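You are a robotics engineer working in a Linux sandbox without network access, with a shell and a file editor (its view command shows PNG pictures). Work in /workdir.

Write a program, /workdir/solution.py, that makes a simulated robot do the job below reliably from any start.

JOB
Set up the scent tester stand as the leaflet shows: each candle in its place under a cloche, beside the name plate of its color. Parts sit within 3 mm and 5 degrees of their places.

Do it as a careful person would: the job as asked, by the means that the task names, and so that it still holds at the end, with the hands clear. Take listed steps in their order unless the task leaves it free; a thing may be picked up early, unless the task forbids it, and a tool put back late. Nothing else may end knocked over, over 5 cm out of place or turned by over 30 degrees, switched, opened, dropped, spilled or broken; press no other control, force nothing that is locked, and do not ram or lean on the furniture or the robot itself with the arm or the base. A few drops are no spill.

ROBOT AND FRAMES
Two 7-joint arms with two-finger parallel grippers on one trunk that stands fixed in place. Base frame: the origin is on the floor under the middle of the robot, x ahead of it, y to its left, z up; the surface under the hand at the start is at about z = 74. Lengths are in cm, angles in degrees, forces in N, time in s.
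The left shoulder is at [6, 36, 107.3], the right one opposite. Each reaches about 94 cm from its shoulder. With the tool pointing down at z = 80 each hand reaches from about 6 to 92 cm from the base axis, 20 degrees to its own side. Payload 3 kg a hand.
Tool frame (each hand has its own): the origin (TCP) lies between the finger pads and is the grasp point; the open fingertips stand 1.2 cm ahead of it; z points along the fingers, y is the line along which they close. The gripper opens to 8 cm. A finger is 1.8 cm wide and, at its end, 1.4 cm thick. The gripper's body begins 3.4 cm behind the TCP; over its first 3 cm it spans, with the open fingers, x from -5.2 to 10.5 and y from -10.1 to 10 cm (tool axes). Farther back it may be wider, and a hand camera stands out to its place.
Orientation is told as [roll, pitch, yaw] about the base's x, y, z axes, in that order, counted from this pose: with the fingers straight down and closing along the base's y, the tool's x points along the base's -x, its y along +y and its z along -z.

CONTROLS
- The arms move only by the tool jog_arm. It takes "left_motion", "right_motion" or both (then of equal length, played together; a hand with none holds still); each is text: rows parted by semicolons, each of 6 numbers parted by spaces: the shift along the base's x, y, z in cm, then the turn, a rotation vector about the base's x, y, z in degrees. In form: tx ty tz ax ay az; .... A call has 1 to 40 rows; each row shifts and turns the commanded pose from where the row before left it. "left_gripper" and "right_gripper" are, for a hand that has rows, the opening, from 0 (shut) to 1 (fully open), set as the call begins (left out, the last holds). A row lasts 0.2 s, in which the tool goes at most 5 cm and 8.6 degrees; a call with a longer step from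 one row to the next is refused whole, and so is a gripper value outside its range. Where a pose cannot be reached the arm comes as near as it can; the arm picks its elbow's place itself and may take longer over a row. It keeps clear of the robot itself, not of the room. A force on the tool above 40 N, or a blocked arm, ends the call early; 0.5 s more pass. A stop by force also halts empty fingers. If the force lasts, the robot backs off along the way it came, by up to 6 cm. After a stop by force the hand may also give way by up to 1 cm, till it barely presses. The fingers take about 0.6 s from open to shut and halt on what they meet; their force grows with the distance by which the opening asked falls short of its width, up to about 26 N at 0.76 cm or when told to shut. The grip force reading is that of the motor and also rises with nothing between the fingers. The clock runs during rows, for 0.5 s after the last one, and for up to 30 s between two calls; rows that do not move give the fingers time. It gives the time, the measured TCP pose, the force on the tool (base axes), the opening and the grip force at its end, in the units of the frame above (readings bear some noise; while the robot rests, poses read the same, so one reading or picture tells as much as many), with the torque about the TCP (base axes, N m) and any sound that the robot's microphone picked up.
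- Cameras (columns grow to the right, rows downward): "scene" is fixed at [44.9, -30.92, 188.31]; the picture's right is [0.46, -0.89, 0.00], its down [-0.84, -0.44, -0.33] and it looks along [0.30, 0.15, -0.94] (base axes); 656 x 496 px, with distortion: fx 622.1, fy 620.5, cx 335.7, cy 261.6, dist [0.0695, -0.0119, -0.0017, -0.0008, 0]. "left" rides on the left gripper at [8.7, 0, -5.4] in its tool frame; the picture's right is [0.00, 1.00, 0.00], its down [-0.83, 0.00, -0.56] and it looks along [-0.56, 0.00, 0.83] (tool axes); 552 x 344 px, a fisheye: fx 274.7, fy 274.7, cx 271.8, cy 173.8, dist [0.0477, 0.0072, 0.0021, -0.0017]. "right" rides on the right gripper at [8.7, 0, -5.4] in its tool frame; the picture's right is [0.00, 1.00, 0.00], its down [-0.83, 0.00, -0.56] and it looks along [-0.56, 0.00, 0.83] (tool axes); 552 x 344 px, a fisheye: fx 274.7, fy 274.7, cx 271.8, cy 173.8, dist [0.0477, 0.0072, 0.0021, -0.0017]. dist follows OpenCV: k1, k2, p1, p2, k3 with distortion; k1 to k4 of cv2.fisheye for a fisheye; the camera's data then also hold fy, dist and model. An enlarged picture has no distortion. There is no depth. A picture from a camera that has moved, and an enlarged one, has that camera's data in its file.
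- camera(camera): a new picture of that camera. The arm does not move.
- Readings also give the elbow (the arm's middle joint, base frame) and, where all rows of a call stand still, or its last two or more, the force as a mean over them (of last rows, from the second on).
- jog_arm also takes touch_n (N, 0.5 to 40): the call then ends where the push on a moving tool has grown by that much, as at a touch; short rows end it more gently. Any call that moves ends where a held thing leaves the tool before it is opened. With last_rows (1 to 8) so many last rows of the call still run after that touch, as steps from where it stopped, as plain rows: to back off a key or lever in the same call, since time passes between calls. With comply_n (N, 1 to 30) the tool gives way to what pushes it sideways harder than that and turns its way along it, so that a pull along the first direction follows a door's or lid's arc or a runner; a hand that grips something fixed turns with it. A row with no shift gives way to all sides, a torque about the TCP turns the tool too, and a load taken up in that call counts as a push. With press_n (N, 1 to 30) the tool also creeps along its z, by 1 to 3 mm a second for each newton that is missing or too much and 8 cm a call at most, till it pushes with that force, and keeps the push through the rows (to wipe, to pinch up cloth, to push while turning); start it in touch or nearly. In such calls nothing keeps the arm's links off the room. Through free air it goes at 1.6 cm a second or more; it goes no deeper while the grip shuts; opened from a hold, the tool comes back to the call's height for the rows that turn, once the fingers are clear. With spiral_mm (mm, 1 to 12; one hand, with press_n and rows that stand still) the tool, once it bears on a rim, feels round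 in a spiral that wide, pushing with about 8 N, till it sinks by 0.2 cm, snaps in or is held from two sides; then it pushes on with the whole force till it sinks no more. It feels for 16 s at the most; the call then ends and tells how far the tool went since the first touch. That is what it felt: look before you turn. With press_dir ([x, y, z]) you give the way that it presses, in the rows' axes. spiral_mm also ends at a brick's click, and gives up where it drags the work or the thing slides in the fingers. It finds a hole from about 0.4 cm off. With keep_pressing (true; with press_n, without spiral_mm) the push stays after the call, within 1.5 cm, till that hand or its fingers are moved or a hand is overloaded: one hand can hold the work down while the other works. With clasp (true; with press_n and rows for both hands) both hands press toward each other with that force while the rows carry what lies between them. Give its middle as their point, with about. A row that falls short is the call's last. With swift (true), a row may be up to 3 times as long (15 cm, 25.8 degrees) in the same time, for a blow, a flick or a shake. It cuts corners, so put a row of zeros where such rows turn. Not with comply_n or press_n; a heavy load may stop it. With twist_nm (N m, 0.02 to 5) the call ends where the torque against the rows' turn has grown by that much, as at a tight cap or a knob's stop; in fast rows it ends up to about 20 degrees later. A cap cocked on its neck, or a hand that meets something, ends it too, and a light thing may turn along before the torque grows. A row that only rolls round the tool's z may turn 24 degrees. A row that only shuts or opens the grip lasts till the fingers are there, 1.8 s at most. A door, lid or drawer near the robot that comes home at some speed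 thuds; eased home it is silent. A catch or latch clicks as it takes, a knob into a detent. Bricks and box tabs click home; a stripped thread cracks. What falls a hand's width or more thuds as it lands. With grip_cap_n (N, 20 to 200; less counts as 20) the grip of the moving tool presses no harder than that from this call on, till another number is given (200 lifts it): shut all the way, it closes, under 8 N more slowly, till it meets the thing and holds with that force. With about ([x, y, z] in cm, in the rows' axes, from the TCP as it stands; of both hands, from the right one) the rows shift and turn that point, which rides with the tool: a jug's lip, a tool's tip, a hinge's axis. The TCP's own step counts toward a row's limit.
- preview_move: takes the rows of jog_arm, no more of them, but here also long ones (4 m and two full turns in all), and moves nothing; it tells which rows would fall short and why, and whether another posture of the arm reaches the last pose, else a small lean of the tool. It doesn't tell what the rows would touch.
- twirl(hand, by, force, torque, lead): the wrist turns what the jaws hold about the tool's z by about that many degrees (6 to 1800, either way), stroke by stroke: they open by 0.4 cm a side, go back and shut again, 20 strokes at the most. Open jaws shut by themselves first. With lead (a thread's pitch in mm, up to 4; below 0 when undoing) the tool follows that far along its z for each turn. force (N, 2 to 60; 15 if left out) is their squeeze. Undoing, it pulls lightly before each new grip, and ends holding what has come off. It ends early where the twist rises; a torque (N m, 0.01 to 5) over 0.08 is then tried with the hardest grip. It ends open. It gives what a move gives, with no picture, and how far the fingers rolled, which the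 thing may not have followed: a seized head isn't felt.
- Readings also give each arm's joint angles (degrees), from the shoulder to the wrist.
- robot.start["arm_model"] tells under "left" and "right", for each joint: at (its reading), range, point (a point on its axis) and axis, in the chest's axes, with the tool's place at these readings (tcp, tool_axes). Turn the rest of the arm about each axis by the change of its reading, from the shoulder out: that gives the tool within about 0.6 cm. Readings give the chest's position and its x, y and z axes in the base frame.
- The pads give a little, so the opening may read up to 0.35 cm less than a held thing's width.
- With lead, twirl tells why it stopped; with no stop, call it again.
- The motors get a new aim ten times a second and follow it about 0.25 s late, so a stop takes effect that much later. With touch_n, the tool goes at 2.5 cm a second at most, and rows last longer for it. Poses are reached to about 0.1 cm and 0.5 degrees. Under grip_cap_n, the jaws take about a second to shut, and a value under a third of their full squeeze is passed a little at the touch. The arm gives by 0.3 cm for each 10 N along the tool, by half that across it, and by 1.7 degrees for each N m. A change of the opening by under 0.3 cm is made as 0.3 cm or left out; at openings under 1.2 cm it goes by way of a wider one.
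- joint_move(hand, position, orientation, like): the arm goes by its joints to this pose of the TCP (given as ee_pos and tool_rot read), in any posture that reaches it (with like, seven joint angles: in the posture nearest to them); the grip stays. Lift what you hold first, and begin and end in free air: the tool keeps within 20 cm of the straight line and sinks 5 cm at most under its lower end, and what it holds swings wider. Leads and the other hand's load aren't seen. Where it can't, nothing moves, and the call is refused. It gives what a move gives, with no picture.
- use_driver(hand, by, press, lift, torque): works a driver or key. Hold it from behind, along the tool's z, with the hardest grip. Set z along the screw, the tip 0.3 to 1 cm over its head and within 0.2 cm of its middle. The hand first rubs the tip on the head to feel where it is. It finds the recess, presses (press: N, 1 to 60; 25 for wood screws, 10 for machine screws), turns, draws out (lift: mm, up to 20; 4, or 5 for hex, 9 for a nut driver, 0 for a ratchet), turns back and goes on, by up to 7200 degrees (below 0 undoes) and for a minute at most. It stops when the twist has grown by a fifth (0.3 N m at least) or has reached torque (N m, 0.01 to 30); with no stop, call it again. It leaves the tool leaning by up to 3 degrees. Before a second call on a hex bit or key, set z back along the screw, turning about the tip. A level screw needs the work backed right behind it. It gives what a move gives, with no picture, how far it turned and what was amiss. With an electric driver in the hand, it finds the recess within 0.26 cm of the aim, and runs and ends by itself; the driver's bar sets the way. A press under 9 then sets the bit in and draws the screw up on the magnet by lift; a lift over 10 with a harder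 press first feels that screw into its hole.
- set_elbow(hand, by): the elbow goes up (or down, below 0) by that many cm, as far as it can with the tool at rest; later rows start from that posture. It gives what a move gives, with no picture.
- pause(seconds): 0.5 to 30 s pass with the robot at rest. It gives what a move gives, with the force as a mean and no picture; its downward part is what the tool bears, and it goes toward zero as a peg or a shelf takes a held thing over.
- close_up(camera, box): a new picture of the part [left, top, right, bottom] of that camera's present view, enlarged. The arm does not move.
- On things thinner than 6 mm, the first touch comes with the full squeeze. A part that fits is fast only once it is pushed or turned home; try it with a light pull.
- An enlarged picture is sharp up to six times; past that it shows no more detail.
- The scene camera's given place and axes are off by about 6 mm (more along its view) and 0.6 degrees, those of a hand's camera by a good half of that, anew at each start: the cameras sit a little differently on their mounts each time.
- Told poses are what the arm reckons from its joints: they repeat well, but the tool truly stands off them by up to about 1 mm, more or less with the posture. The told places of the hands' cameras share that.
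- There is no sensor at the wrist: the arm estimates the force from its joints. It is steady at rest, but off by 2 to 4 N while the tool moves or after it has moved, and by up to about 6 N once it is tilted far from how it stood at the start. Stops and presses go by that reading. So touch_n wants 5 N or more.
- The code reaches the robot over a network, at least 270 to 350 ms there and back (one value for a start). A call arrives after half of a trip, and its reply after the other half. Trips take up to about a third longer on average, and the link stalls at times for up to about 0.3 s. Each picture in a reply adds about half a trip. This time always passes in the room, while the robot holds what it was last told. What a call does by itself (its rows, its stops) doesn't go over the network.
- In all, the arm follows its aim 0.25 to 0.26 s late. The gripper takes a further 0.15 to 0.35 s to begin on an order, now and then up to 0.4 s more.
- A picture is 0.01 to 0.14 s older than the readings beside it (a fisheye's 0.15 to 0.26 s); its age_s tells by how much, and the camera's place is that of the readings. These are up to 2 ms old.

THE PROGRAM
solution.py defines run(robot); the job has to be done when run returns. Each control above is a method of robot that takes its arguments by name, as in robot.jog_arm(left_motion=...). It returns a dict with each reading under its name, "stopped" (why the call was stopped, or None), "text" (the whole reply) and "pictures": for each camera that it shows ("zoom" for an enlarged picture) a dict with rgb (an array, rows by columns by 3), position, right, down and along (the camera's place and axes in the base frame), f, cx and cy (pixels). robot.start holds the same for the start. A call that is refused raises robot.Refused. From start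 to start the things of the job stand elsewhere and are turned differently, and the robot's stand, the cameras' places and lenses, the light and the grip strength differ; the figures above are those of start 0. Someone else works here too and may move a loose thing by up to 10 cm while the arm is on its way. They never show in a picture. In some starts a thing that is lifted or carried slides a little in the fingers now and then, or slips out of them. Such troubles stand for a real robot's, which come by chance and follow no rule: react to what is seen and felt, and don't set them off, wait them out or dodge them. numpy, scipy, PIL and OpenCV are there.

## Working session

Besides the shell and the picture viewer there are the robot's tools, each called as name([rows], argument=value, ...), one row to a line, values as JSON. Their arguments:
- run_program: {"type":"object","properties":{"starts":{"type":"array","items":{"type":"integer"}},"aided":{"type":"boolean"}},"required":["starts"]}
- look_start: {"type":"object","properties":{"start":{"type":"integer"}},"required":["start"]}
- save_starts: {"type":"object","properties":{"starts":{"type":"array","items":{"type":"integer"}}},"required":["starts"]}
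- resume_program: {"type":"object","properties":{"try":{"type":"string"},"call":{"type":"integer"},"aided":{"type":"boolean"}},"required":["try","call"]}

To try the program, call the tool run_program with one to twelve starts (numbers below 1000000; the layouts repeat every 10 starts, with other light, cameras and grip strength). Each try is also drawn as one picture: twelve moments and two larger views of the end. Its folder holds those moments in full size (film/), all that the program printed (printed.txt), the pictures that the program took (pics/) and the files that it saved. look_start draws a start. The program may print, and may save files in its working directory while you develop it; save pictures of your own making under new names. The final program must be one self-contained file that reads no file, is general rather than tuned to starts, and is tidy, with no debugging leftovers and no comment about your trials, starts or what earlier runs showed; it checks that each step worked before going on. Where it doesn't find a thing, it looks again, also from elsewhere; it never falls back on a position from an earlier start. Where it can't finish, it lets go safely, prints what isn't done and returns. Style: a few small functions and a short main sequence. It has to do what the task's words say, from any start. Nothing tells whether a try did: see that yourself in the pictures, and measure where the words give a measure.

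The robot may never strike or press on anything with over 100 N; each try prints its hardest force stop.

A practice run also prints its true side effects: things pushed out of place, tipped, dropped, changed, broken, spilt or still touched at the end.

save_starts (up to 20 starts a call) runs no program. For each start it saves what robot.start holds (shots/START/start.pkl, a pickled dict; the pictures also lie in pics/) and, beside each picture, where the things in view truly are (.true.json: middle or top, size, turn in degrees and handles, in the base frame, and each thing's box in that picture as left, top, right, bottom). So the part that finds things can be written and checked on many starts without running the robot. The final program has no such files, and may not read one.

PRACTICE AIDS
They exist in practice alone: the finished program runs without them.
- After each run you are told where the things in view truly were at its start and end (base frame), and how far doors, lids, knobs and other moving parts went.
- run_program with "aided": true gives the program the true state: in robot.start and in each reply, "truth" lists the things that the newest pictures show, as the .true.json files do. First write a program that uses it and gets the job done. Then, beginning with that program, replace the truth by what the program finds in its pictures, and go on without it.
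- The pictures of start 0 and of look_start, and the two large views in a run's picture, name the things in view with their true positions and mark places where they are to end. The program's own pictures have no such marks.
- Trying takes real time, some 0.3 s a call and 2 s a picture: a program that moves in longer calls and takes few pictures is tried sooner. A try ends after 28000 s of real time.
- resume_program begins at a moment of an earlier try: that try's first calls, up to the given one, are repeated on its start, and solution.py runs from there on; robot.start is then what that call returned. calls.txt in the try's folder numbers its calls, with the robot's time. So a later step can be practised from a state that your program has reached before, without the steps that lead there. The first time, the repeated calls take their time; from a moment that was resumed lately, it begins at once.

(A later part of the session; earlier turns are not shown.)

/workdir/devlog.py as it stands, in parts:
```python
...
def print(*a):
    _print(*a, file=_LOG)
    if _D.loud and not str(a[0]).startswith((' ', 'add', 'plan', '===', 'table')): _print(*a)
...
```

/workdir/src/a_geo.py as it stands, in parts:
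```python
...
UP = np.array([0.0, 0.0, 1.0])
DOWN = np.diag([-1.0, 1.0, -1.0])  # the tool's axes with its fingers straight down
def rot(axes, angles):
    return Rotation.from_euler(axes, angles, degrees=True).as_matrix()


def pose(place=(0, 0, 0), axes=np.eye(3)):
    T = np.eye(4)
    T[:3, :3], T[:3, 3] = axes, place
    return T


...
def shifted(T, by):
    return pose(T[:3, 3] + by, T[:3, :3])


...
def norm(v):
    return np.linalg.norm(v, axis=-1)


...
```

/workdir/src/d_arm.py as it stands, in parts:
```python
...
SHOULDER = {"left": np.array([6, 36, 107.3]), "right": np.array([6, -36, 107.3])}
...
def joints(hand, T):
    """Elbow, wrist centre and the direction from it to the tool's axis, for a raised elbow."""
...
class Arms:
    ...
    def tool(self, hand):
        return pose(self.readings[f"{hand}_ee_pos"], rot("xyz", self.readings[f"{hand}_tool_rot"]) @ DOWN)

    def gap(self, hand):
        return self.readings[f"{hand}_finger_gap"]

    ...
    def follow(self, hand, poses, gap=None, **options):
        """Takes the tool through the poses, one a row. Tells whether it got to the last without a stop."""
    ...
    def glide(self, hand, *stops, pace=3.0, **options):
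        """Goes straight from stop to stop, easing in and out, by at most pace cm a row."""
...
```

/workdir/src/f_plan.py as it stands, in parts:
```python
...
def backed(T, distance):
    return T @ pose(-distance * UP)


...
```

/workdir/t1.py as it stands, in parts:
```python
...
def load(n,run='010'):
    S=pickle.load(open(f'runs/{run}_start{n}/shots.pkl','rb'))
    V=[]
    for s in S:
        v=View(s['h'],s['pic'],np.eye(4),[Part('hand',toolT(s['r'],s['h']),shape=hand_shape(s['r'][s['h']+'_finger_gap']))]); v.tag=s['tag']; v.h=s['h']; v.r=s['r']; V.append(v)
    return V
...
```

```bash
cd /workdir; cat src/g_job.py; echo ------; cat build.py devlog.py; echo -----; cat exph.py; echo ----; cat mock.py mk.sh lg.sh fv.py
```

```text
# ---------------------------------------------------------------- handling

ENTRY = {"side": 1.0, "tier": 1.4, "header": 3.3, "plate": 0.8, "candle": 0.5, "cloche": 2.5, "cup": 0.6}  # depth of seat
PUSH = {"side": 12, "tier": 12, "header": 12}  # force that ends a descent, if not the gentle one
GENTLE = 8


def error(part, goal):
    """How far any point of a part is from where it belongs."""
    if part.round:
        return norm(apply(part.T, [0 * UP, 3 * UP]) - apply(goal, [0 * UP, 3 * UP])).max()
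    return norm(part.points() - part.points(goal)).max()


def holds(bench, hand, width):
    return max(width - 0.5, 0.08) < bench.gap(hand) < width + 0.5


def pick(bench, part, plan):
    """Looks at a part, takes it and lifts it. Gives False, with empty hands, if it is not where it was."""
    hand, before = plan.hand, part.T
    view = bench.visit(hand, backed(part.T @ plan.start @ plan.grip, 12), gap=plan.gap,
                       grip_cap_n=200 if part.kind in ("side", "tier") else 20)
    if bench.refit(part, [view]) < SEEN:
        part.T = before
        bench.find_again(part)
    if error(part, before) > 1:
        return False
    T = part.T @ plan.start @ plan.grip
    if not (bench.glide(hand, backed(T, 4), pace=1.5) and bench.glide(hand, T, pace=0.4, touch_n=GENTLE)):
        raise Trouble(f"the fingers met something at the {part.name}")
    if bench.set_gap(hand, 0) < max(plan.hold.width - 0.5, 0.08):
        raise Trouble(f"the fingers missed the {part.name}")
    grip = inv(part.T @ plan.start) @ bench.tool(hand)
    bench.glide(hand, shifted(T, 3 * UP), shifted(T, 8 * UP), pace=1)
    part.T = bench.tool(hand) @ inv(grip)
    if not holds(bench, hand, plan.hold.width) or bench.measure(part, hand)[part] < SEEN:
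        raise Trouble(f"the {part.name} did not come along")
    return True


def carry(bench, part, hand, goal, far=False, **options):
    """Moves a hand so that its part comes to a pose."""
    grip = inv(part.T) @ bench.tool(hand)
    try:
        return bench.travel(hand, drawn_in(hand, goal @ grip), part) if far else bench.glide(hand, goal @ grip, **options)
    finally:
        part.T = bench.tool(hand) @ inv(grip)


def release(bench, plan):
    bench.set_gap(plan.hand, plan.gap)
    tool = bench.tool(plan.hand)
    bench.glide(plan.hand, backed(tool, 3), backed(tool, 10), pace=1)


def set_down(bench, part, plan, place):
    """Stands the held part on the table."""
    hand, goal = plan.hand, place @ plan.end
    carry(bench, part, hand, shifted(goal, 4 * UP), far=True)
    if not holds(bench, hand, plan.hold.width) or bench.measure(part, hand)[part] < SEEN:
        raise Trouble(f"the {part.name} was lost on the way")
    carry(bench, part, hand, shifted(goal, 1 * UP), pace=1)
    carry(bench, part, hand, shifted(goal, -0.2 * UP), pace=0.1, touch_n=GENTLE)
    release(bench, plan)
    part.T = goal


def insert(bench, part, plan, seat, supports):
    """Brings the held part over its seat, lines it up by both cameras, lowers it and lets go once it is home."""
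    hand, entry = plan.hand, ENTRY[part.kind]

    def goal(height=0.0):
        return shifted(seat() @ plan.end, height * UP)

    def measure(spread=HELD):
        shares = bench.measure(part, hand, supports, spread)
        if shares[part] < SEEN or spread is HELD and not holds(bench, hand, plan.hold.width):
            raise Trouble(f"the {part.name} is lost")

    carry(bench, part, hand, shifted(goal(entry + 2.5), -0.8 * seat()[:3, 1]), far=True)
    tool = goal() @ inv(part.T) @ bench.tool(hand)
    tools = [tool, bench.tool(hand), backed(tool, 10)]
    bench.travel(OTHER[hand], bench.viewpoint(OTHER[hand], Part(part.kind, goal(entry / 2)), tools), gap=8)
    for _ in range(4):
        for _ in range(4):
            measure()
            if error(part, goal(entry + 0.4)) < 0.2:
                break
            carry(bench, part, hand, goal(entry + 0.4), pace=0.5, touch_n=GENTLE)
        carry(bench, part, hand, goal(entry + 0.3), pace=0.2)
        carry(bench, part, hand, goal(plan.hold.drop or -0.15), pace=0.15, touch_n=PUSH.get(part.kind, GENTLE))
        measure()
        if error(part, goal(plan.hold.drop)) < 0.3:
            break
        carry(bench, part, hand, shifted(part.T, (entry + 0.6) * UP), pace=0.5)
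    else:
        raise Trouble(f"the {part.name} does not go home")
    release(bench, plan)
    part.T = goal()
    measure(HELD / 2)
    if error(part, goal()) > 0.3:
        raise Trouble(f"the {part.name} does not sit right")


def put_aside(bench, part, keep_off=(), then=None):
    """Moves a part to a free place on the table; if asked, to one from where it can be taken on to a pose."""
    def step():
        for place in free_places(bench, part, keep_off)[:60:3]:
            plan = plan_move(bench, part, part.T, place)
            if plan and (then is None or plan_move(bench, part, place, then)):
                return pick(bench, part, plan) and (set_down(bench, part, plan, place) or True)
        raise Trouble(f"there is no way to move the {part.name}")
    persist(bench, part, step)


def install(bench, part, seat, supports):
    """Puts a part in its seat, which is a function of the supports as they stand."""
    def step():
        plan = plan_move(bench, part, part.T, seat())
        if plan is None:
            return put_aside(bench, part, then=seat())
        return pick(bench, part, plan) and (insert(bench, part, plan, seat, supports) or True)
    persist(bench, part, step)
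    bench.stand.append(part)
    return part


def persist(bench, part, step):
    for _ in range(5):
        if step():
            return
    raise Trouble(f"the {part.name} could not be moved")


def slide_base(bench, base):
    """Clears the way and draws the base, by its round well, square to the robot and near enough for both arms."""
    def sweep(y):
        near, square = flat(66.8, y, bench.table, yaw_of(base.T)), flat(66.8, y, bench.table, -90)
        return [moved(A, between(A, B) * share) for A, B in ((base.T, near), (near, square))
                for share in np.linspace(0, 1, int(norm(between(A, B)) / 0.8) + 2)[1:]]

    def in_way(poses):
        swept = Solids([Part("base", T) for T in poses])
        return [p for p in bench.around(base)[1:] if swept.distance(p.points()).min() < (1 if p.round else 0.4)]

    poses = min((sweep(base.T[1, 3] + dy) for dy in (0, -1, 1, -2, 2, -3)),
                key=lambda poses: sum(1 if p.round else 99 for p in in_way(poses)))
    for part in in_way(poses):
        put_aside(bench, part, [Part("base", T) for T in [base.T, *poses[::4], poses[-1]]])
    solids = Solids(bench.around(base))
    hooks = [(hand, aimed(WELL + [0, 0, 1.4], yaw)) for hand in HANDS for yaw in range(0, 360, 30)]
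    hand, hook = min(hooks, key=lambda h: sum(strain(h[0], T @ h[1], 1, solids) for T in (base.T, poses[len(poses) // 2], poses[-1])))
    bench.refit(base, [bench.visit(hand, backed(base.T @ hook, 15), gap=0, grip_cap_n=200)])
    if not (bench.glide(hand, backed(base.T @ hook, 3)) and bench.glide(hand, base.T @ hook, pace=0.2, touch_n=GENTLE)):
        raise Trouble("the fingers missed the base's well")
    bench.set_gap(hand, 2)
    bench.follow(hand, [T @ hook for T in sweep(poses[-1][1, 3])])
    base.T = bench.tool(hand) @ inv(hook)
    base.T = flat(*base.T[:2, 3], bench.table, yaw_of(base.T))
    bench.set_gap(hand, 0)
    bench.glide(hand, backed(bench.tool(hand), 4), pace=1)
    if bench.refit(base, [bench.visit(hand, viewing(base.T[:3, 3], 0, 0, 30), gap=8)], 2) < SEEN or error(base, poses[-1]) > 1:
        raise Trouble("the base did not follow")


# ---------------------------------------------------------------- the job


def on(support, place):
    return lambda: support.T @ pose(place)


def across(sides, place):
    """A seat that spans the same place on the left and on the right side."""
    def seat():
        left, right = (apply(side.T, place) for side in sides)
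        return flat(*(left + right) / 2, np.degrees(np.arctan2(*(right - left)[1::-1])))
    return seat


def assemble(bench):
    bench.survey()
    base, header = bench.stand[0], bench.kit("header")[0]
    slide_base(bench, base)
    put_aside(bench, header)  # once the sides stand, the arm can't get at the header's rack
    sides = [install(bench, side, on(base, GROOVE * [x, 1, 1]), [base])
             for x, side in zip((-1, 1), sorted(bench.kit("side"), key=lambda part: -part.T[1, 3]))]
    lower, upper = (install(bench, tier, across(sides, step), [base, *sides]) for tier, step in zip(bench.kit("tier"), STEPS))
    install(bench, header, across(sides, NOTCH), [upper, *sides])
    places = {"green": (lower, 1), "purple": (lower, -1), "pink": (upper, 1), "yellow": (upper, -1)}
    for kind, place in (("plate", SLOT), ("candle", DISH)):
        for colour, (tier, x) in places.items():
            install(bench, bench.kit(kind, colour)[0], on(tier, place * [x, 1, 1]), [base, tier])
    for tier, x in places.values():
        cloche = min(bench.kit("cloche"), key=lambda part: norm(part.T[:3, 3] - base.T[:3, 3]))
        install(bench, cloche, on(tier, (DISH[0] * x, 0, 1.2)), [base, tier])
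    install(bench, bench.kit("cup")[0], on(base, WELL), [base, lower])


def run(robot):
    bench = Bench(robot)
    try:
        assemble(bench)
        print("The stand is set up.")
    except Trouble as trouble:
        print(f"Not finished: {trouble}.")
    for hand in HANDS:
        bench.go_home(hand)
------
"""build.py [final] | [stop=N] [resume=RUNDIR:STEP]  (STEP = number of steps done)"""
import sys,glob,pickle,base64
a=dict(x.split('=') for x in sys.argv[1:] if '=' in x)
s=''.join(open(f).read() for f in sorted(glob.glob('/workdir/src/*.py')))
if 'final' not in sys.argv:
    s+=open('/workdir/devlog.py').read()+f"_STOP={a.get('stop',999)}\n"
    if 'resume' in a:
        r,k=a['resume'].split(':'); d=glob.glob(f'/workdir/runs/{r}*')[0]; ck=pickle.load(open(d+'/dev.pkl','rb'))['ck'][:int(k)]
        s+=f"_RESUME=_pk.loads(_b64.b64decode({base64.b64encode(pickle.dumps(ck))!r}))\n"; print(d,'call',ck[-1]['n'])
    else: s+="_RESUME=None\n"
    if 'extra' in a: s+=open(a['extra']).read()
open('/workdir/solution.py','w').write(s); compile(s,'s','exec')


# ======================= DEV ONLY
import pickle as _pk, time as _tm, base64 as _b64, traceback as _tb
np.set_printoptions(precision=2, suppress=True, linewidth=200)
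_print = print; _LOG = open('log.txt', 'w', buffering=1)
def print(*a):
    _print(*a, file=_LOG)
    if _D.loud and not str(a[0]).startswith((' ', 'add', 'plan', '===', 'table')): _print(*a)
class _D: loud = True; n = 0; truth = []; ck = []; fits = []; depth = 0; step = 0; bench = None
def _tp(T): return np.r_[T[:3, 3], Rotation.from_matrix(T[:3, :3]).as_euler('xyz', degrees=True)]
class _Robot:
    def __init__(s, r):
        s.r = r; s.start = r.start; s.Refused = r.Refused
        if _RESUME:
            _D.n = _RESUME[-1]['n']; a, b = s.camera(camera='left'), s.camera(camera='right')
            s.start = {**r.start, **b, 'pictures': {**a['pictures'], **b['pictures']}}
    def __getattr__(s, k):
        def f(**a):
            out = getattr(s.r, k)(**a); _D.n += 1
            for p in out.get('pictures', {}).values(): p['call'] = _D.n
            if out.get('truth'): _D.truth = out['truth']
            if k == 'jog_arm' and _D.verbose:
                h = 'left' if 'left_motion' in a else 'right'
                if a.get('touch_n') or a.get(h + '_gripper') == 0: print(f'    #{_D.n} jog {h[0]}', out[h + '_ee_pos'], 'F', out[h + '_contact_force'], 'gap', out[h + '_finger_gap'], out[h + '_gripper_force'])
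            if out.get('stopped'):
                h = 'left' if 'left_motion' in a else 'right'
                print(f'   #{_D.n} STOP', str(out['stopped'])[:90], out[h + '_ee_pos'], out[h + '_contact_force'])
            return out
        return f
def _vs_truth(part):
    things = _D.truth['things'] if isinstance(_D.truth, dict) else _D.truth
    key = {'side': 'stepped', 'header': 'header'}.get(part.kind, part.kind)
    ts = [t for t in things if key in t['name'] and (not part.colour or part.colour in t['name'])]
    if not ts: return ''
    c = apply(part.T, [0, 0, ts[0]['size'][2] / 2]); t = min(ts, key=lambda t: norm(c - t['centre']))
    if norm(c - t['centre']) > 15: return ''
    return f" dT={c - t['centre']} dyaw={0 if part.round else (yaw_of(part.T) - t['yaw'] + 90) % 180 - 90:.1f} tilt={t['tilt']}"
def _lite(p): return (p.kind, p.colour, p.T.copy(), p.shape.solids if p.kind == 'hand' else None)
_fit = fit
def fit(freedoms, parts, views, others=(), reach=1.0):
    rec = dict(n=_D.n, parts=[_lite(p) for p in parts], others=[_lite(p) for p in others], reach=reach,
               views=[(v.hand, {k: x for k, x in v.lens.items() if k != 'rgb'}, v.T.copy(), [_lite(p) for p in v.screens]) for v in views],
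               freedoms=[([('p', parts.index(t)) if t in parts else ('v', views.index(t)) for t in f[0] if t in parts or t in views], *[np.array(x) for x in f[1:]]) for f in freedoms])
    out = _fit(freedoms, parts, views, others, reach)
    rec.update(after=[p.T.copy() for p in parts], vafter=[v.T.copy() for v in views], share=[out[p] for p in parts]); _D.fits.append(rec)
    return out
def _wrap(owner, name, after=None, before=None):
    f = getattr(owner, name) if owner else globals()[name]
    def g(*a, **k):
        c = before(*a, **k) if before else None
        r = f(*a, **k)
        if after: after(r, c, *a, **k)
        return r
    setattr(owner, name, g) if owner else globals().__setitem__(name, g)
def _log_measure(r, T0, b, part, hand, *a, **k):
    print(f'  #{_D.n} f{len(_D.fits) - 1} measure {part.name} at {_tp(part.T)} moved {between(T0, part.T)} sh', ' '.join(f'{v:.2f}' for v in r.values()), f'gap {b.gap(hand)}' + _vs_truth(part))
def _log_refit(r, T0, b, part, views, *a, **k):
    if len(views) < 3: print(f'  #{_D.n} f{len(_D.fits) - 1} refit {part.name} at {_tp(part.T)} moved {between(T0, part.T)[[0, 1, 5]]} sh {r:.2f}' + _vs_truth(part))
    else: _D.last = getattr(_D, 'last', []) + [round(float(r), 2)]
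def _log_add(r, c, b, part, views):
    print(f'add {part.name} {_tp(part.T)} {_D.last} nv={len(views)}' + _vs_truth(part)); _D.last = []
def _log_plan(r, t0, b, part, start, end, *a, **k):
    print(f'plan {part.name} ->{end[:3, 3]}', r and f'{r.hand} cost {r.cost:.2f} {tuple(round(float(x), 2) for x in r.hold)} tool0 {bearing(start @ r.start @ r.grip)} tool1 {bearing(end @ r.end @ r.grip)}', f'{_tm.process_time() - t0:.1f}s')
def _log_error(r, c, part, goal):
    if _D.verbose: print(f'      err {r:.2f} {between(goal, part.T)}')
_D.verbose = True
_wrap(Bench, 'measure', _log_measure, lambda b, part, *a, **k: part.T.copy())
_wrap(Bench, 'refit', _log_refit, lambda b, part, *a, **k: part.T.copy())
_wrap(Bench, 'add', _log_add)
_wrap(Bench, 'calibrate', lambda r, c, b, *a: print('table', round(b.table, 2), [_tp(m) for m in b.mount.values()]))
_wrap(None, 'plan_move', _log_plan, lambda *a, **k: _tm.process_time())
_wrap(None, 'error', _log_error)
def _save():
    _pk.dump(dict(ck=_D.ck, fits=_D.fits), open('dev.pkl', 'wb'))
def _state(b): return dict(parts=[_lite(p)[:3] for p in b.parts], stand=[b.parts.index(p) for p in b.stand], mount=dict(b.mount), table=b.table, n=_D.n)
def _top(owner, name):
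    f = getattr(owner, name) if owner else globals()[name]
    def g(b, *a, **k):
        if _D.depth: return f(b, *a, **k)
        i = _D.step; _D.step += 1
        if _RESUME and i < len(_RESUME):
            if i == 0:
                s = _RESUME[-1]; b.parts = [Part(kd, T, c) for kd, c, T in s['parts']]; b.stand = [b.parts[0]]; b.mount = s['mount']; b.table = s['table']
            b.stand[:] = [b.parts[j] for j in _RESUME[i]['stand']]; _D.ck.append(_RESUME[i])
            return b.stand[-1]
        if i >= _STOP: raise SystemExit
        _D.depth += 1
        print(f'=== step {i} {name} {a[0].name if a else ""} call {_D.n} t={b.readings["t"]:.0f} cpu={_tm.process_time():.0f}')
        try: r = f(b, *a, **k)
        finally: _D.depth -= 1
        _D.ck.append(_state(b))
        return r
    setattr(owner, name, g) if owner else globals().__setitem__(name, g)
for _o, _n in ((Bench, 'survey'), (None, 'slide_base'), (None, 'put_aside'), (None, 'install')): _top(_o, _n)
_run = run
def run(robot):
    try: _run(_Robot(robot))
    except SystemExit: pass
    except Exception: print(_tb.format_exc()[-700:])
    finally: _save(); print('checkpoints', [c['n'] for c in _D.ck], f'cpu={_tm.process_time():.0f}')
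-----

def run(robot):
    A=Arms(robot); h='right'; tr=robot.start['truth']; tr=tr['things'] if isinstance(tr,dict) else tr
    y0=[t for t in tr if 'header' in t['name']][0]['centre'][1]
    rng=np.random.default_rng(int(robot.start['pictures']['scene']['rgb'].sum()))
    roll,dz,push,cap,pace=18,rng.choice([2.0,2.5]),rng.choice([0,.25]),rng.choice([20,200]),rng.choice([.3,1.])
    for t in np.arange(15,45,.5):
        R=rot('y',-t)@rot('x',roll)@rot('z',-90)@DOWN; g=.6*np.cos(np.radians(t))+dz*np.sin(np.radians(t)); Y=rot('y',-t)
        corner=min([1.2*R[:,2]+s*.9*R[:,0] for s in(-1,1)],key=lambda c:c[2])
        T=pose(np.array([90.6+push,y0,79.2-dz])-corner+g/2*Y[:,0],R)
        if norm(joints(h,T)[1]-SHOULDER[h])<71.4: break
    _print('var',y0,t,roll,dz,push,cap,pace)
    def show(tag):
        r=robot.camera(camera=h); q=r['truth']; q=q['things'] if isinstance(q,dict) else q; q=[x for x in q if 'header' in x['name']]
        _print(tag,(A.tool(h)[:3,3]-T[:3,3]).round(2)[[0,2]],np.array(A.readings[h+'_contact_force'])[[0,2]],A.gap(h),A.readings[h+'_gripper_force'],q and (q[0]['centre'],q[0]['tilt'],round(float(2.3-((A.tool(h)[:3,3]+corner)-q[0]['centre'])@Y[:,2]),2)),(A.readings['stopped'] or '')[30:60])
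    A.glide(h,shifted(backed(T,12),12*UP),backed(T,4),gap=g+.9,grip_cap_n=int(cap)); A.glide(h,T,pace=.5); A.follow(h,[A.tool(h)]*4,0); show('shut')
    P=A.tool(h); A.follow(h,[shifted(P,z*UP) for z in np.arange(pace,3.01,pace)]); show('up')
----
"""kinematic mock: python mock.py LAYOUT"""
import sys,glob,pickle,time,os
n=int(sys.argv[1]); os.makedirs(f'/tmp/mock{n}',exist_ok=True); os.chdir(f'/tmp/mock{n}')
for f in sorted(glob.glob('/workdir/src/*.py')): exec(compile(open(f).read(),f,'exec'),globals())
start=pickle.load(open(f'/workdir/shots/{n}/start.pkl','rb'))
ck=pickle.load(open(f'/workdir/runs/013_start10{n}/dev.pkl','rb'))['ck'][0]
class Fake:
    Refused=ValueError
    def __init__(s):
        s.start=start; s.r={k:v for k,v in start.items()}; s.T={h:pose(start[h+'_ee_pos'],rot('xyz',start[h+'_tool_rot'])@DOWN) for h in HANDS}; s.b=None
    def jog_arm(s,**a):
        h='left' if 'left_motion' in a else 'right'; b=s.b; worst=(9,None); wa=9
        if h+'_gripper' in a: s.r[h+'_finger_gap']=max(a[h+'_gripper']*8,getattr(s,'width',0) if a[h+'_gripper']==0 else 0)
        others=[p for p in b.around() if p is not getattr(s,'held',None)]; S=Solids(others); own=[p for p in others for _ in p.shape.solids]
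        ob=b.balls(OTHER[h])[::3]
        for row in a[h+'_motion'].split(';'):
            d=np.array(row.split(),float); assert norm(d[:3])<=5 and norm(d[3:])<=8.6,d
            s.T[h]=moved(s.T[h],d); s.r['t']+=.2
            if norm(d)>.3:
                B=arm_balls(h,s.T[h],s.r[h+'_finger_gap']); r=S.room(B); wa=min(wa,apart(B[::3],ob))
                if r.min()<worst[0]: worst=(r.min(),own[r.argmin()].name,s.T[h][:3,3].round(1))
                if not reaches(h,s.T[h],-.1): print('  !unreach',h,bearing(s.T[h]))
        if worst[0]<0: print('  !near',h,worst)
        if wa<1: print('  !arms',h,round(wa,1),s.T[h][:3,3])
        s.r[h+'_ee_pos']=s.T[h][:3,3]; s.r[h+'_tool_rot']=Rotation.from_matrix(s.T[h][:3,:3]@DOWN).as_euler('xyz',degrees=True); s.r['stopped']=None
        return dict(s.r)
F=Fake()
def survey(b):
    b.parts=[Part(k,T,c) for k,c,T in ck['parts']]; b.stand=[b.parts[0]]; b.table=ck['table']; F.b=b
    for p in b.parts: p.T=flat(*p.T[:2,3],b.table+FOOT.get(p.kind,0),yaw_of(p.T))
    b.kit('header')[0].T[0,3]=90.9
Bench.survey=survey
Bench.look=lambda *a,**k:None
Bench.refit=lambda *a,**k:1
Bench.measure=lambda b,part,hand,supports=(),*a,**k:dict.fromkeys([part,*supports],1)
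_pick=pick
def pick(b,part,plan):
    F.held=part; F.width=plan.hold.width; return _pick(b,part,plan)
exec(open('/workdir/devlog.py').read()); _STOP=99; _RESUME=None; _D.verbose=False
Bench.refit=lambda *a,**k:1
Bench.measure=lambda b,part,hand,supports=(),*a,**k:dict.fromkeys([part,*supports],1)
run(F)
def why(part,T,hands=HANDS,holds=None,pitches=(0,10,-10,18,-18,25,-25,30,35),without=()):
    b=F.b; others=b.around(part,*without)+[Part(part.kind,T)]; S=Solids(others); own=[p for p in others for _ in p.shape.solids]
    for hand,hold,pitch in product(hands,holds or HOLDS[part.kind],pitches):
        height = hold.tips + 1.2 * np.cos(np.radians(pitch)) + 0.9 * abs(np.sin(np.radians(pitch)))
        grip, gap = aimed((hold.x, hold.y, height), hold.yaw, pitch), max(hold.width + 0.8, 2); res=[]
        for turn in turns(part):
            P0=T@turn@grip
            if not reaches(hand,P0,.1): continue
            w=[]
            for i,P in enumerate([P0, *(backed(P0, d) for d in (2, 6, 12)), shifted(P0, 4 * UP), shifted(P0, 10 * UP), shifted(backed(P0, 12), 6 * UP)]):
                B=arm_balls(hand,drawn_in(hand,P),gap); D=S.distances(B[:,:3])-B[:,3]; k,j=np.unravel_index(D.argmin(),D.shape)
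                w.append((round(float(D.min()),2),own[k].name,i,apply(inv(P),B[j,:3]).round(1).tolist(),round(float(bearing(P0)[5]))))
            res.append(min(w))
        if res: _print(hand,hold.yaw,hold.tips,pitch,max(res))
if len(sys.argv)>2: b=F.b; base=b.stand[0]; exec(sys.argv[2])
export OMP_NUM_THREADS=1 OPENBLAS_NUM_THREADS=1
printf '%s\n' "$@" | xargs -P2 -I{} sh -c 'timeout 280 python /workdir/mock.py {} > /tmp/mock{}.out 2>&1'
for n in "$@"; do echo "--- $n: $(grep -v checkpoints /tmp/mock$n.out | tail -3) $(grep -o 'cpu=.*' /tmp/mock$n.out)"; done
d=$(ls -d /workdir/runs/$1* | head -1); grep -v '^add' $d/log.txt | grep -v 'None [0-9.]*s$' | sed -e 's/  */ /g' -e 's/\[ /[/g' -e 's/ \]/]/g' | cut -c1-210
"""fv.py RUN fitindex... : draws fits (after); library: loadfit(run,i)"""
from dv import *
def rundir(r): return sorted(glob.glob(f'/workdir/runs/{r}*'))[0]
_C={}
def dev(r):
    if r not in _C: _C[r]=pickle.load(open(rundir(r)+'/dev.pkl','rb'))
    return _C[r]
def unl(p): return Part(p[0],p[2].copy(),p[1],Shape(p[3]) if p[3] is not None else None)
def loadfit(r,i,after=True):
    f=dev(r)['fits'][i]; V=[]
    for k,(h,lens,T,scr) in enumerate(f['views']):
        fn=glob.glob(f"{rundir(r)}/pics/{lens['call']:03d}_*.png"); fn=[x for x in fn if 'scene' not in x][0]
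        v=View(h,dict(lens,rgb=cv2.imread(fn)[:,:,::-1].copy()),screens=[unl(p) for p in scr]); v.T=(f['vafter'][k] if after else T).copy(); V.append(v)
    P=[unl(p) for p in f['parts']]
    if after:
        for p,T in zip(P,f['after']): p.T=T.copy()
    fr=[([P[j] if t=='p' else V[j] for t,j in x[0]],*x[1:]) for x in f['freedoms']]
    return fr,P,V,[unl(p) for p in f['others']],f['reach']
def crop(v,P,O,size=520,margin=25,gain=1.4):
    px=v.project(P[0].points()); H,W=v.image.shape[:2]
    lo=np.clip(px.min(0)-margin,0,[W-40,H-40]).astype(int); hi=np.clip(px.max(0)+margin,lo+40,[W,H]).astype(int)
    k=max(1,int(size*1.0/max(hi-lo)+.5)); im=draw(v,P,O,k,gain,[*lo,*hi]); s=size/max(im.shape[:2])
    im=cv2.resize(im,None,fx=s,fy=s,interpolation=cv2.INTER_AREA); out=np.zeros((size,size,3),np.uint8); out[:im.shape[0],:im.shape[1]]=im[:size,:size]; return out
if __name__=='__main__':
    ims=[]
    for i in sys.argv[2:]:
        fr,P,V,O,_=loadfit(sys.argv[1],int(i))
        ims+=[crop(v,P,O) for v in V]
    vt.sheet(ims,min(len(ims),3 if len(ims)!=4 else 2),'/workdir/tmp/a.png')
```

View /workdir/start0/pics/000_scene.png

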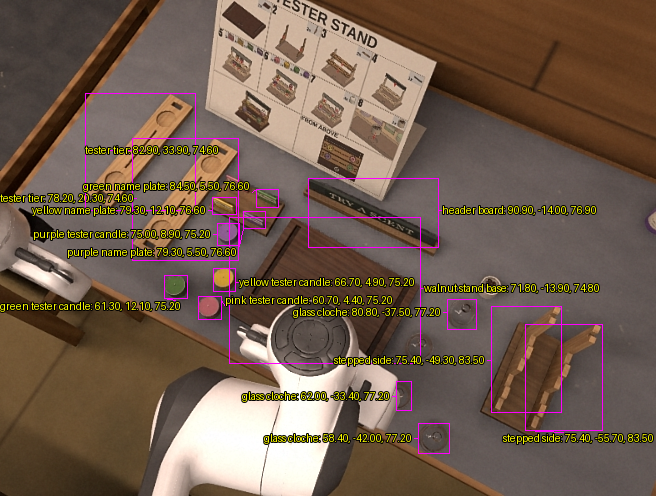

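```bash
cd /workdir; ls runs runs/014*; cat dv.py; cat shots/1/pics/*scene*.true.json | python -c "
import json,sys
d=json.load(sys.stdin)
for t in (d['things'] if isinstance(d,dict) else d): print({k:v for k,v in t.items() if k!='box'})
"; nproc
```

```text
runs:
002_start8
003_start6
004_start0
004_start1
004_start2
004_start3
004_start4
004_start5
004_start7
004_start8
004_start9
005_start4
005_start6
006_start6
007_start5
008_start5
008_start7
009_start5
009_start6
009_start8
010_start12
010_start14
010_start18
011_start28
012_start28
013_start100
013_start101
013_start102
013_start103
013_start104
013_start105
013_start106
013_start107
013_start108
013_start109
014_start100
015_start100
016_start100
017_start100
017_start101
017_start102
017_start103
017_start108
017_start109
018_start100
018_start101
018_start102
018_start103
018_start105
018_start106
018_start109
019_start1
019_start101
019_start102
019_start105
019_start106
019_start111
019_start12
019_start2
019_start5
019_start6

runs/014_start100:
calls.txt
dev.pkl
film
film.png
log.txt
pics
printed.txt
solution.py
"""dev helpers"""
import pickle, json, glob, time, sys
import numpy as np, cv2
for f in sorted(glob.glob('/workdir/src/*.py')): exec(compile(open(f).read(),f,'exec'),globals())
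import vt
np.set_printoptions(precision=3,suppress=True,linewidth=160)
def draw(view,parts,others=(),k=2,gain=1.5,box=None):
    im=np.clip(cv2.resize(view.lens['rgb'][:,:,::-1],None,fx=k,fy=k,interpolation=cv2.INTER_CUBIC)*float(gain),0,255).astype(np.uint8)
    S=Solids([*parts,*others,*view.screens])
    for p in parts:
        pc=outline(p,view.T[:3,3])
        if not len(pc): continue
        pc=pc[~S.hide(view.T[:3,3],pc.mean(1))]
        pc=np.stack([pc[:,0]*.8+pc[:,1]*.2,pc[:,0]*.2+pc[:,1]*.8],1)
        for a,b in np.clip((view.project(pc)+.5)*k-.5,-9999,9999):
            cv2.line(im,tuple((a*16).astype(int)),tuple((b*16).astype(int)),(255,255,0),1,cv2.LINE_AA,4)
    if box: im=im[box[1]*k:box[3]*k,box[0]*k:box[2]*k]
    return im
def truth(n): return json.load(open(glob.glob(f'/workdir/shots/{n%10}/pics/*scene.true.json')[0]))
def tp(T): return np.r_[T[:3,3],Rotation.from_matrix(T[:3,:3]).as_euler('xyz',degrees=True)]
def ortho(v,T,O,U,V,ur,vr,s=60,gain=1.5,step=1):
    u=np.arange(ur[0],ur[1],1/s); w=np.arange(vr[1],vr[0],-1/s)
    P=apply(T,np.array(O,float)+u[None,:,None]*np.array(U,float)+w[:,None,None]*np.array(V,float))
    m=v.project(P).astype(np.float32)
    im=cv2.remap(v.lens['rgb'][:,:,::-1].copy(),m[...,0],m[...,1],cv2.INTER_CUBIC)
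    im=np.clip(im*float(gain),0,255).astype(np.uint8)
    for a in np.arange(np.ceil(ur[0]),ur[1],step):
        x=int(round((a-ur[0])*s)); cv2.putText(im,f'{a:g}',(x-5,12),0,0.4,(0,255,255),1)
        for b in np.arange(np.ceil(vr[0]),vr[1],step):
            y=int(round((vr[1]-b)*s)); cv2.drawMarker(im,(x,y),(255,255,0),cv2.MARKER_CROSS,4,1)
    for b in np.arange(np.ceil(vr[0]),vr[1],step): cv2.putText(im,f'{b:g}',(0,int((vr[1]-b)*s)+4),0,0.4,(0,255,255),1)
    return im
def tpart(n,name,kind,k=0):
    t=[t for t in truth(n)['things'] if name in t['name']][k]
    return Part(kind,flat(*t['centre'][:2],t['foot_top_z'][0]-.08,t['yaw']))
def dimfit(make,p0,sig,cases,reach=.4,iters=4,slop=(.06,.06,.06,.05,.05,.05)):
    """cases: list of (parts[(part,spread)], views, others). shape params fitted jointly; returns params"""
    p=np.array(p0,float)
    for it in range(iters):
        sh=make(p); d=[]
        for k in range(len(p)):
            q=p.copy(); q[k]+=1e-4; s2=make(q)
            d.append((np.r_[s2.pieces.mean(1),s2.skin[0]]-np.r_[sh.pieces.mean(1),sh.skin[0]])/1e-4)
        d=np.array(d); mids=np.r_[sh.pieces.mean(1),sh.skin[0]]
        cols=len(p)+sum(6*len(c[0])+6*len(c[1]) for c in cases); rows=[]; at=len(p); upd=[]
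        for parts,views,others in cases:
            for part,_ in parts: part.shape=sh
            pa={part:at+6*i for i,(part,_) in enumerate(parts)}; at+=6*len(parts)
            upd+=[(part,pa[part],np.array(s)) for part,s in parts]
            for v in views:
                S=Solids([*[a for a,_ in parts],*others,*v.screens])
                for part,spread in parts:
                    m,a,o,s=find_edges(v,part,S,reach)
                    if not len(m): continue
                    J=np.zeros((len(m),cols)); T=part.T
                    idx=norm(apply(inv(T),m)[:,None]-mids).argmin(1)
                    J[:,:len(p)]=(d[:,idx]*(a@T[:3,:3])).sum(-1).T*sig
                    for TT,k,sp in((T,pa[part],np.array(spread)),(v.T,at,-np.array(slop))):
                        J[:,k:k+6]=np.c_[a@TT[:3,:3],np.radians(np.cross(m-TT[:3,3],a))@TT[:3,:3]]*sp
                    rows.append((J,o,s))
                upd.append((v,at,np.array(slop))); at+=6
        step,sup=best_step(*map(np.concatenate,zip(*rows)),np.zeros(cols),reach,1)
        p+=step[:len(p)]*sig
        for t,k,sp in upd:
            if it==iters-1 or isinstance(t,Part): t.T=t.T@twist(step[k:k+6]*sp)
        print(p,round(sup.mean(),2))
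    return p
{'name': 'walnut stand base', 'centre': [75.7, -10.0, 74.8], 'size': [28.0, 22.4, 1.6], 'yaw': -89.0, 'tilt': 0, 'foot_top_z': [74.0, 75.6]}
{'name': 'stepped side', 'centre': [75.4, -44.3, 83.5], 'size': [0.9, 16.0, 18.0], 'yaw': -90.0, 'tilt': 0, 'foot_top_z': [74.5, 92.5]}
{'name': 'stepped side', 'centre': [75.4, -50.7, 83.5], 'size': [0.9, 16.0, 18.0], 'yaw': -90.0, 'tilt': 0, 'foot_top_z': [74.5, 92.5]}
{'name': 'tester tier', 'centre': [72.4, 25.2, 74.6], 'size': [27.0, 5.8, 1.2], 'yaw': 2.0, 'tilt': 0, 'foot_top_z': [74.0, 75.2]}
{'name': 'tester tier', 'centre': [81.9, 43.3, 74.6], 'size': [27.0, 5.8, 1.2], 'yaw': 32.0, 'tilt': 0, 'foot_top_z': [74.0, 75.2]}
{'name': 'header board', 'centre': [90.9, -9.0, 76.9], 'size': [27.0, 0.6, 4.6], 'yaw': -90.0, 'tilt': 0, 'foot_top_z': [74.6, 79.2]}
{'name': 'purple tester candle', 'centre': [74.9, 17.1, 75.2], 'size': [3.8, 3.8, 2.4], 'yaw': -79.0, 'tilt': 0, 'foot_top_z': [74.0, 76.4]}
{'name': 'glass cloche', 'centre': [59.2, -27.6, 77.2], 'size': [4.9, 4.9, 6.5], 'yaw': 176.0, 'tilt': 0, 'foot_top_z': [74.0, 80.5]}
{'name': 'purple name plate', 'centre': [79.3, 10.5, 76.6], 'size': [4.4, 0.3, 4.0], 'yaw': -90.0, 'tilt': 0, 'foot_top_z': [74.6, 78.6]}
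{'name': 'green tester candle', 'centre': [69.0, 17.4, 75.2], 'size': [3.8, 3.8, 2.4], 'yaw': -178.0, 'tilt': 0, 'foot_top_z': [74.0, 76.4]}
{'name': 'glass cloche', 'centre': [62.8, -35.5, 77.2], 'size': [4.9, 4.9, 6.5], 'yaw': -49.0, 'tilt': 0, 'foot_top_z': [74.0, 80.5]}
{'name': 'green name plate', 'centre': [84.5, 10.5, 76.6], 'size': [4.4, 0.3, 4.0], 'yaw': -90.0, 'tilt': 0, 'foot_top_z': [74.6, 78.6]}
{'name': 'yellow tester candle', 'centre': [71.1, 8.6, 75.2], 'size': [3.8, 3.8, 2.4], 'yaw': -44.0, 'tilt': 0, 'foot_top_z': [74.0, 76.4]}
{'name': 'glass cloche', 'centre': [85.9, -30.6, 77.2], 'size': [4.9, 4.9, 6.5], 'yaw': -108.0, 'tilt': 0, 'foot_top_z': [74.0, 80.5]}
{'name': 'yellow name plate', 'centre': [79.3, 17.1, 76.6], 'size': [4.4, 0.3, 4.0], 'yaw': -90.0, 'tilt': 0, 'foot_top_z': [74.6, 78.6]}
{'name': 'pink tester candle', 'centre': [60.1, 7.6, 75.2], 'size': [3.8, 3.8, 2.4], 'yaw': 98.0, 'tilt': 0, 'foot_top_z': [74.0, 76.4]}
2
```

```bash
cd /workdir; python -c "import mujoco" 2>&1 | tail -1; cat > exph.py <<'EOF'

def run(robot):
    A=Arms(robot); h='right'; tr=robot.start['truth']; tr=tr['things'] if isinstance(tr,dict) else tr
    y0=[t for t in tr if 'header' in t['name']][0]['centre'][1]
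    roll,dz,push,cap=12,1.9,-0.1,200
    for t in np.arange(15,45,.5):
        R=rot('y',-t)@rot('x',roll)@rot('z',-90)@DOWN; g=.6*np.cos(np.radians(t))+dz*np.sin(np.radians(t)); Y=rot('y',-t)
        corner=min([1.2*R[:,2]+s*.9*R[:,0] for s in(-1,1)],key=lambda c:c[2])
        T=pose(np.array([90.6+push,y0,79.2-dz])-corner+g/2*Y[:,0],R)
        if norm(joints(h,T)[1]-SHOULDER[h])<71.6: break
    print('var',y0,t,roll,dz,push,cap)
    cmd=np.zeros(2)
    def show(tag):
        r=robot.camera(camera=h); q=r['truth']; q=q['things'] if isinstance(q,dict) else q; q=[x for x in q if 'header' in x['name']]
        print(' ',tag,cmd,(A.tool(h)[:3,3]-T[:3,3]).round(2)[[0,2]],np.array(A.readings[h+'_contact_force'])[[0,2]],A.gap(h),A.readings[h+'_gripper_force'],q and (q[0]['centre'],q[0]['tilt'],q[0]['foot_top_z']),(A.readings['stopped'] or '')[30:60])
    def step(dx,dzz,tag=''):
        cmd[:]+=dx,dzz; P=A.tool(h); A.follow(h,[shifted(P,np.array([dx,0,dzz])*s) for s in (.5,1)]); show(tag)
    A.glide(h,shifted(backed(T,12),12*UP),backed(T,4),gap=g+.9,grip_cap_n=int(cap)); A.glide(h,T,pace=.5); show('at'); A.follow(h,[A.tool(h)]*4,0); show('shut')
    for lift in (0,.3,.3,.2,.15,.1,.1,.1,.1,.1,.1,.1,.1):
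        if lift: step(0,lift,'lift')
        for k in range(12):
            g0=A.gap(h); step(-.15,0)
            if A.gap(h)>g0-.02: break
        if A.gap(h)<.55: break
        step(.35,0,'back')
    P=A.tool(h); A.follow(h,[shifted(P,z*np.array([-.5,0,.86])) for z in np.arange(.3,3.01,.3)]); show('up')
EOF
python build.py extra=exph.py
```

```text
(no output)
```

run_program(starts=[101], aided=true)

```text
start 101: the program ran to its end; ended at 88 s after 85 calls; force stops 0; side effects: none; picture: runs/020_start101/film.png
truly, at the start (base frame, cm): walnut stand base middle [75.7, -10.0, 74.8], turned -89.0 degrees; stepped side middle [75.4, -44.3, 83.5], turned -90.0 degrees; stepped side middle [75.4, -50.7, 83.5], turned -90.0 degrees; tester tier middle [72.4, 25.2, 74.6], turned 2.0 degrees; tester tier middle [81.9, 43.3, 74.6], turned 32.0 degrees; header board middle [90.9, -9.0, 76.9], turned -90.0 degrees; purple tester candle middle [74.9, 17.1, 75.2], turned -79.0 degrees; glass cloche middle [59.2, -27.6, 77.2], turned 176.0 degrees; purple name plate middle [79.3, 10.5, 76.6], turned -90.0 degrees; green tester candle middle [69.0, 17.4, 75.2], turned -178.0 degrees; glass cloche middle [62.8, -35.5, 77.2], turned -49.0 degrees; green name plate middle [84.5, 10.5, 76.6], turned -90.0 degrees; yellow tester candle middle [71.1, 8.6, 75.2], turned -44.0 degrees; glass cloche middle [85.9, -30.6, 77.2], turned -108.0 degrees; yellow name plate middle [79.3, 17.1, 76.6], turned -90.0 degrees; pink tester candle middle [60.1, 7.6, 75.2], turned 98.0 degrees
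truly, at the end (base frame, cm): walnut stand base middle [75.7, -10.0, 74.8], turned -89.0 degrees; stepped side middle [75.4, -44.3, 83.5], turned -90.0 degrees; stepped side middle [75.4, -50.7, 83.5], turned -90.0 degrees; tester tier middle [72.4, 25.2, 74.6], turned 2.0 degrees; tester tier middle [81.9, 43.3, 74.6], turned 32.0 degrees; header board middle [90.9, -9.1, 76.9], turned -90.0 degrees; purple tester candle middle [74.9, 17.1, 75.2], turned -79.0 degrees; glass cloche middle [59.2, -27.6, 77.2], turned 176.0 degrees; purple name plate middle [79.3, 10.5, 76.6], turned -90.0 degrees; green tester candle middle [69.0, 17.4, 75.2], turned -178.0 degrees; glass cloche middle [62.8, -35.5, 77.2], turned -49.0 degrees; green name plate middle [84.5, 10.5, 76.6], turned -90.0 degrees; yellow tester candle middle [71.1, 8.6, 75.2], turned -44.0 degrees; glass cloche middle [85.9, -30.6, 77.2], turned -108.0 degrees; yellow name plate middle [79.3, 17.1, 76.6], turned -90.0 degrees; pink tester candle middle [60.1, 7.6, 75.2], turned 98.0 degrees
var -9.0 34.0 12 1.9 -0.1 200
```

```bash
cd /workdir; sed -e 's/  */ /g' runs/020_start101/log.txt | cut -c1-120; pip list 2>/dev/null | head -40
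```

```text
var -9.0 34.0 12 1.9 -0.1 200
 at [0. 0.] [-0.03 -0. ] [-0.2 -2.1] 2.45 0.0 ([90.9, -9.0, 76.9], 0, [74.6, 79.2]) 
 shut [0. 0.] [-0.17 0.15] [-7.8 0.9] 1.2 22.0 ([90.8, -9.0, 76.9], 4, [74.6, 79.2]) 
 [-0.15 0. ] [-0.31 0.16] [-7.4 0.9] 1.12 21.8 ([90.7, -9.0, 76.9], 6, [74.6, 79.2]) 
 [-0.3 0. ] [-0.32 0.16] [ 1.9 -0.3] 1.12 22.6 ([90.7, -9.0, 76.9], 6, [74.6, 79.2]) 
 back [0.05 0. ] [-0.24 0.16] [-11.7 3.8] 1.12 22.5 ([90.7, -9.0, 76.9], 5, [74.6, 79.2]) 
 lift [0.05 0.3 ] [-0.23 0.16] [-8.2 -1. ] 1.15 21.8 ([90.8, -9.0, 76.9], 5, [74.6, 79.2]) 
 [-0.1 0.3] [-0.33 0.2 ] [-5.1 -2.4] 1.1 21.9 ([90.7, -9.0, 76.9], 6, [74.6, 79.2]) 
 [-0.25 0.3 ] [-0.33 0.2 ] [-1.7 -5.9] 1.1 22.2 ([90.7, -9.0, 76.9], 6, [74.6, 79.2]) 
 back [0.1 0.3] [-0.07 0.46] [-8. -2.2] 1.12 22.5 ([90.9, -9.0, 77.0], 2, [74.7, 79.3]) 
 lift [0.1 0.6] [-0.03 0.72] [-7.9 -4.5] 1.07 21.8 ([91.0, -8.9, 77.1], 0, [74.8, 79.4]) 
 [-0.05 0.6 ] [-0.15 0.74] [-6.2 -4. ] 1.0 22.1 ([90.9, -8.9, 77.1], 2, [74.8, 79.4]) 
 [-0.2 0.6] [-0.33 0.73] [-6.1 -3.8] 0.95 22.0 ([90.8, -9.0, 77.1], 4, [74.7, 79.4]) 
 [-0.35 0.6 ] [-0.49 0.78] [-4.1 -2.7] 0.88 21.9 ([90.7, -9.0, 77.1], 6, [74.7, 79.4]) 
 [-0.5 0.6] [-0.56 0.78] [5.7 0.8] 0.85 21.6 ([90.7, -9.0, 77.0], 7, [74.7, 79.4]) 
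 [-0.65 0.6 ] [-0.57 0.78] [9.7 1.6] 0.85 22.0 ([90.7, -9.0, 77.0], 7, [74.7, 79.4]) 
 back [-0.3 0.6] [-0.51 0.7 ] [-3.1 2.4] 0.85 21.4 ([90.7, -9.0, 76.9], 6, [74.6, 79.2]) 
 lift [-0.3 0.8] [-0.51 0.7 ] [-2.4 0.4] 0.85 22.4 ([90.7, -9.0, 76.9], 6, [74.6, 79.2]) 
 [-0.45 0.8 ] [-0.54 0.73] [ 3.3 -2.7] 0.82 21.8 ([90.7, -9.0, 77.0], 6, [74.6, 79.3]) 
 [-0.6 0.8] [-0.54 0.81] [ 7. -3.4] 0.82 22.4 ([90.7, -9.0, 77.0], 7, [74.6, 79.4]) 
 back [-0.25 0.8 ] [-0.46 0.83] [-4.9 0. ] 0.82 22.5 ([90.7, -9.0, 77.0], 6, [74.6, 79.4]) 
 lift [-0.25 0.95] [-0.5 0.91] [-3. -3.9] 0.8 21.4 ([90.7, -9.0, 77.0], 6, [74.6, 79.4]) 
 [-0.4 0.95] [-0.55 0.92] [-0.2 -1.9] 0.78 22.6 ([90.7, -9.0, 77.1], 7, [74.6, 79.5]) 
 [-0.55 0.95] [-0.6 1.03] [ 3.6 -2.2] 0.78 21.7 ([90.7, -9.0, 77.2], 7, [74.6, 79.7]) 
 back [-0.2 0.95] [-0.42 1.06] [-4.5 -1.4] 0.8 22.3 ([90.8, -9.0, 77.2], 5, [74.6, 79.7]) 
 lift [-0.2 1.05] [-0.4 1.07] [-4.3 -1.8] 0.8 22.0 ([90.8, -9.0, 77.2], 4, [74.6, 79.8]) 
 [-0.35 1.05] [-0.56 1.06] [-3.5 -2.2] 0.78 22.2 ([90.7, -9.0, 77.2], 6, [74.6, 79.7]) 
 [-0.5 1.05] [-0.59 1.08] [ 0.1 -2.3] 0.75 22.2 ([90.7, -9.0, 77.2], 7, [74.6, 79.7]) 
 [-0.65 1.05] [-0.61 1.09] [ 9.7 -3.2] 0.75 22.2 ([90.7, -9.0, 77.2], 7, [74.6, 79.7]) 
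 back [-0.3 1.05] [-0.54 1.1 ] [-5.1 0.2] 0.75 22.2 ([90.7, -9.0, 77.2], 6, [74.6, 79.7]) 
 lift [-0.3 1.15] [-0.55 1.1 ] [-3.9 -1.1] 0.75 22.2 ([90.7, -9.0, 77.2], 6, [74.6, 79.7]) 
 [-0.45 1.15] [-0.59 1.15] [-1.1 -3. ] 0.72 22.3 ([90.7, -9.0, 77.2], 7, [74.6, 79.8]) 
 [-0.6 1.15] [-0.65 1.28] [ 5.5 -2.5] 0.72 21.7 ([90.7, -9.0, 77.3], 7, [74.6, 80.0]) 
 back [-0.25 1.15] [-0.4 1.27] [-2.5 -1.9] 0.72 22.2 ([90.8, -9.1, 77.2], 4, [74.6, 79.9]) 
 lift [-0.25 1.25] [-0.4 1.27] [-2.3 -1.8] 0.72 22.1 ([90.8, -9.1, 77.2], 4, [74.6, 79.9]) 
 [-0.4 1.25] [-0.58 1.32] [-2.1 -3. ] 0.68 22.2 ([90.7, -9.1, 77.2], 6, [74.6, 79.8]) 
 [-0.55 1.25] [-0.68 1.36] [ 2.4 -2.9] 0.65 22.1 ([90.7, -9.1, 77.2], 7, [74.6, 79.9]) 
 [-0.7 1.25] [-0.69 1.36] [ 4.2 -2.5] 0.65 22.0 ([90.7, -9.1, 77.2], 7, [74.6, 79.9]) 
 back [-0.35 1.25] [-0.61 1.24] [-1. -2.8] 0.62 22.2 ([90.8, -9.0, 77.1], 5, [74.6, 79.5]) 
 lift [-0.35 1.35] [-0.55 1.42] [-1. -1.7] 0.55 22.0 ([90.8, -9.1, 77.1], 4, [74.7, 79.5]) 
 [-0.5 1.35] [-0.68 1.42] [-0.8 -3.1] 0.0 17.5 ([90.9, -9.1, 76.9], 0, [74.6, 79.2]) the held thing left the tool;
 [-0.65 1.35] [-0.81 1.39] [-0.2 -3.1] 0.0 17.5 ([90.9, -9.1, 76.9], 0, [74.6, 79.2]) 
 up [-0.65 1.35] [-2.36 4.02] [ 1.2 -1.9] 0.0 17.2 ([90.9, -9.1, 76.9], 0, [74.6, 79.2]) 
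```

```bash
cd /workdir; python -c "import mujoco; print(mujoco.__version__)"; python --version; head -30 runs/020_start101/calls.txt | cut -c1-150
```

```text
3.10.0
Python 3.13.15
1 7.9 s jog_arm
2 11.4 s jog_arm
3 11.7 s camera
4 13.9 s jog_arm
5 14.2 s camera
6 15.6 s jog_arm
7 15.9 s camera
8 17.3 s jog_arm
9 17.7 s camera
10 19.2 s jog_arm
11 19.5 s camera
12 20.9 s jog_arm
13 21.2 s camera
14 22.6 s jog_arm
15 23.0 s camera
16 24.4 s jog_arm
17 24.8 s camera
18 26.2 s jog_arm
19 26.5 s camera
20 27.9 s jog_arm
21 28.2 s camera
22 29.6 s jog_arm
23 30.0 s camera
24 31.4 s jog_arm
25 31.8 s camera
26 33.2 s jog_arm
27 33.6 s camera
28 35.8 s jog_arm
29 36.1 s camera
30 37.5 s jog_arm
```

```bash
cd /workdir; ls runs/020_start101/pics | head -8; ls runs/020_start101/film; ls runs/016_start100/film runs/016_start100/pics | head -40; python - <<'EOF'
import cv2,glob,numpy as np
f=sorted(glob.glob('/workdir/runs/020_start101/pics/*right.png'))
ims=[cv2.imread(f[i]) for i in (1,2)]
im=np.vstack([cv2.resize(np.clip(i*1.6,0,255).astype(np.uint8),None,fx=1.8,fy=1.8,interpolation=cv2.INTER_CUBIC) for i in ims[1:]])
cv2.imwrite('/workdir/tmp/a.png',im)
EOF
```

```text
000_left.json
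000_left.png
000_right.json
000_right.png
000_scene.json
000_scene.png
004_right.json
004_right.png
00_0s.png
01_8s.png
02_19s.png
03_24s.png
04_36s.png
05_41s.png
06_52s.png
07_58s.png
08_68s.png
09_74s.png
10_84s.png
11_88s.png
runs/016_start100/film:
00_154s.png
01_154s.png
02_163s.png
03_163s.png
04_163s.png
05_173s.png
06_173s.png
07_182s.png
08_182s.png
09_182s.png
10_183s.png
11_183s.png

runs/016_start100/pics:
065_right.json
065_right.png
066_left.json
066_left.png
067_right.json
067_right.png
070_right.json
070_right.png
```

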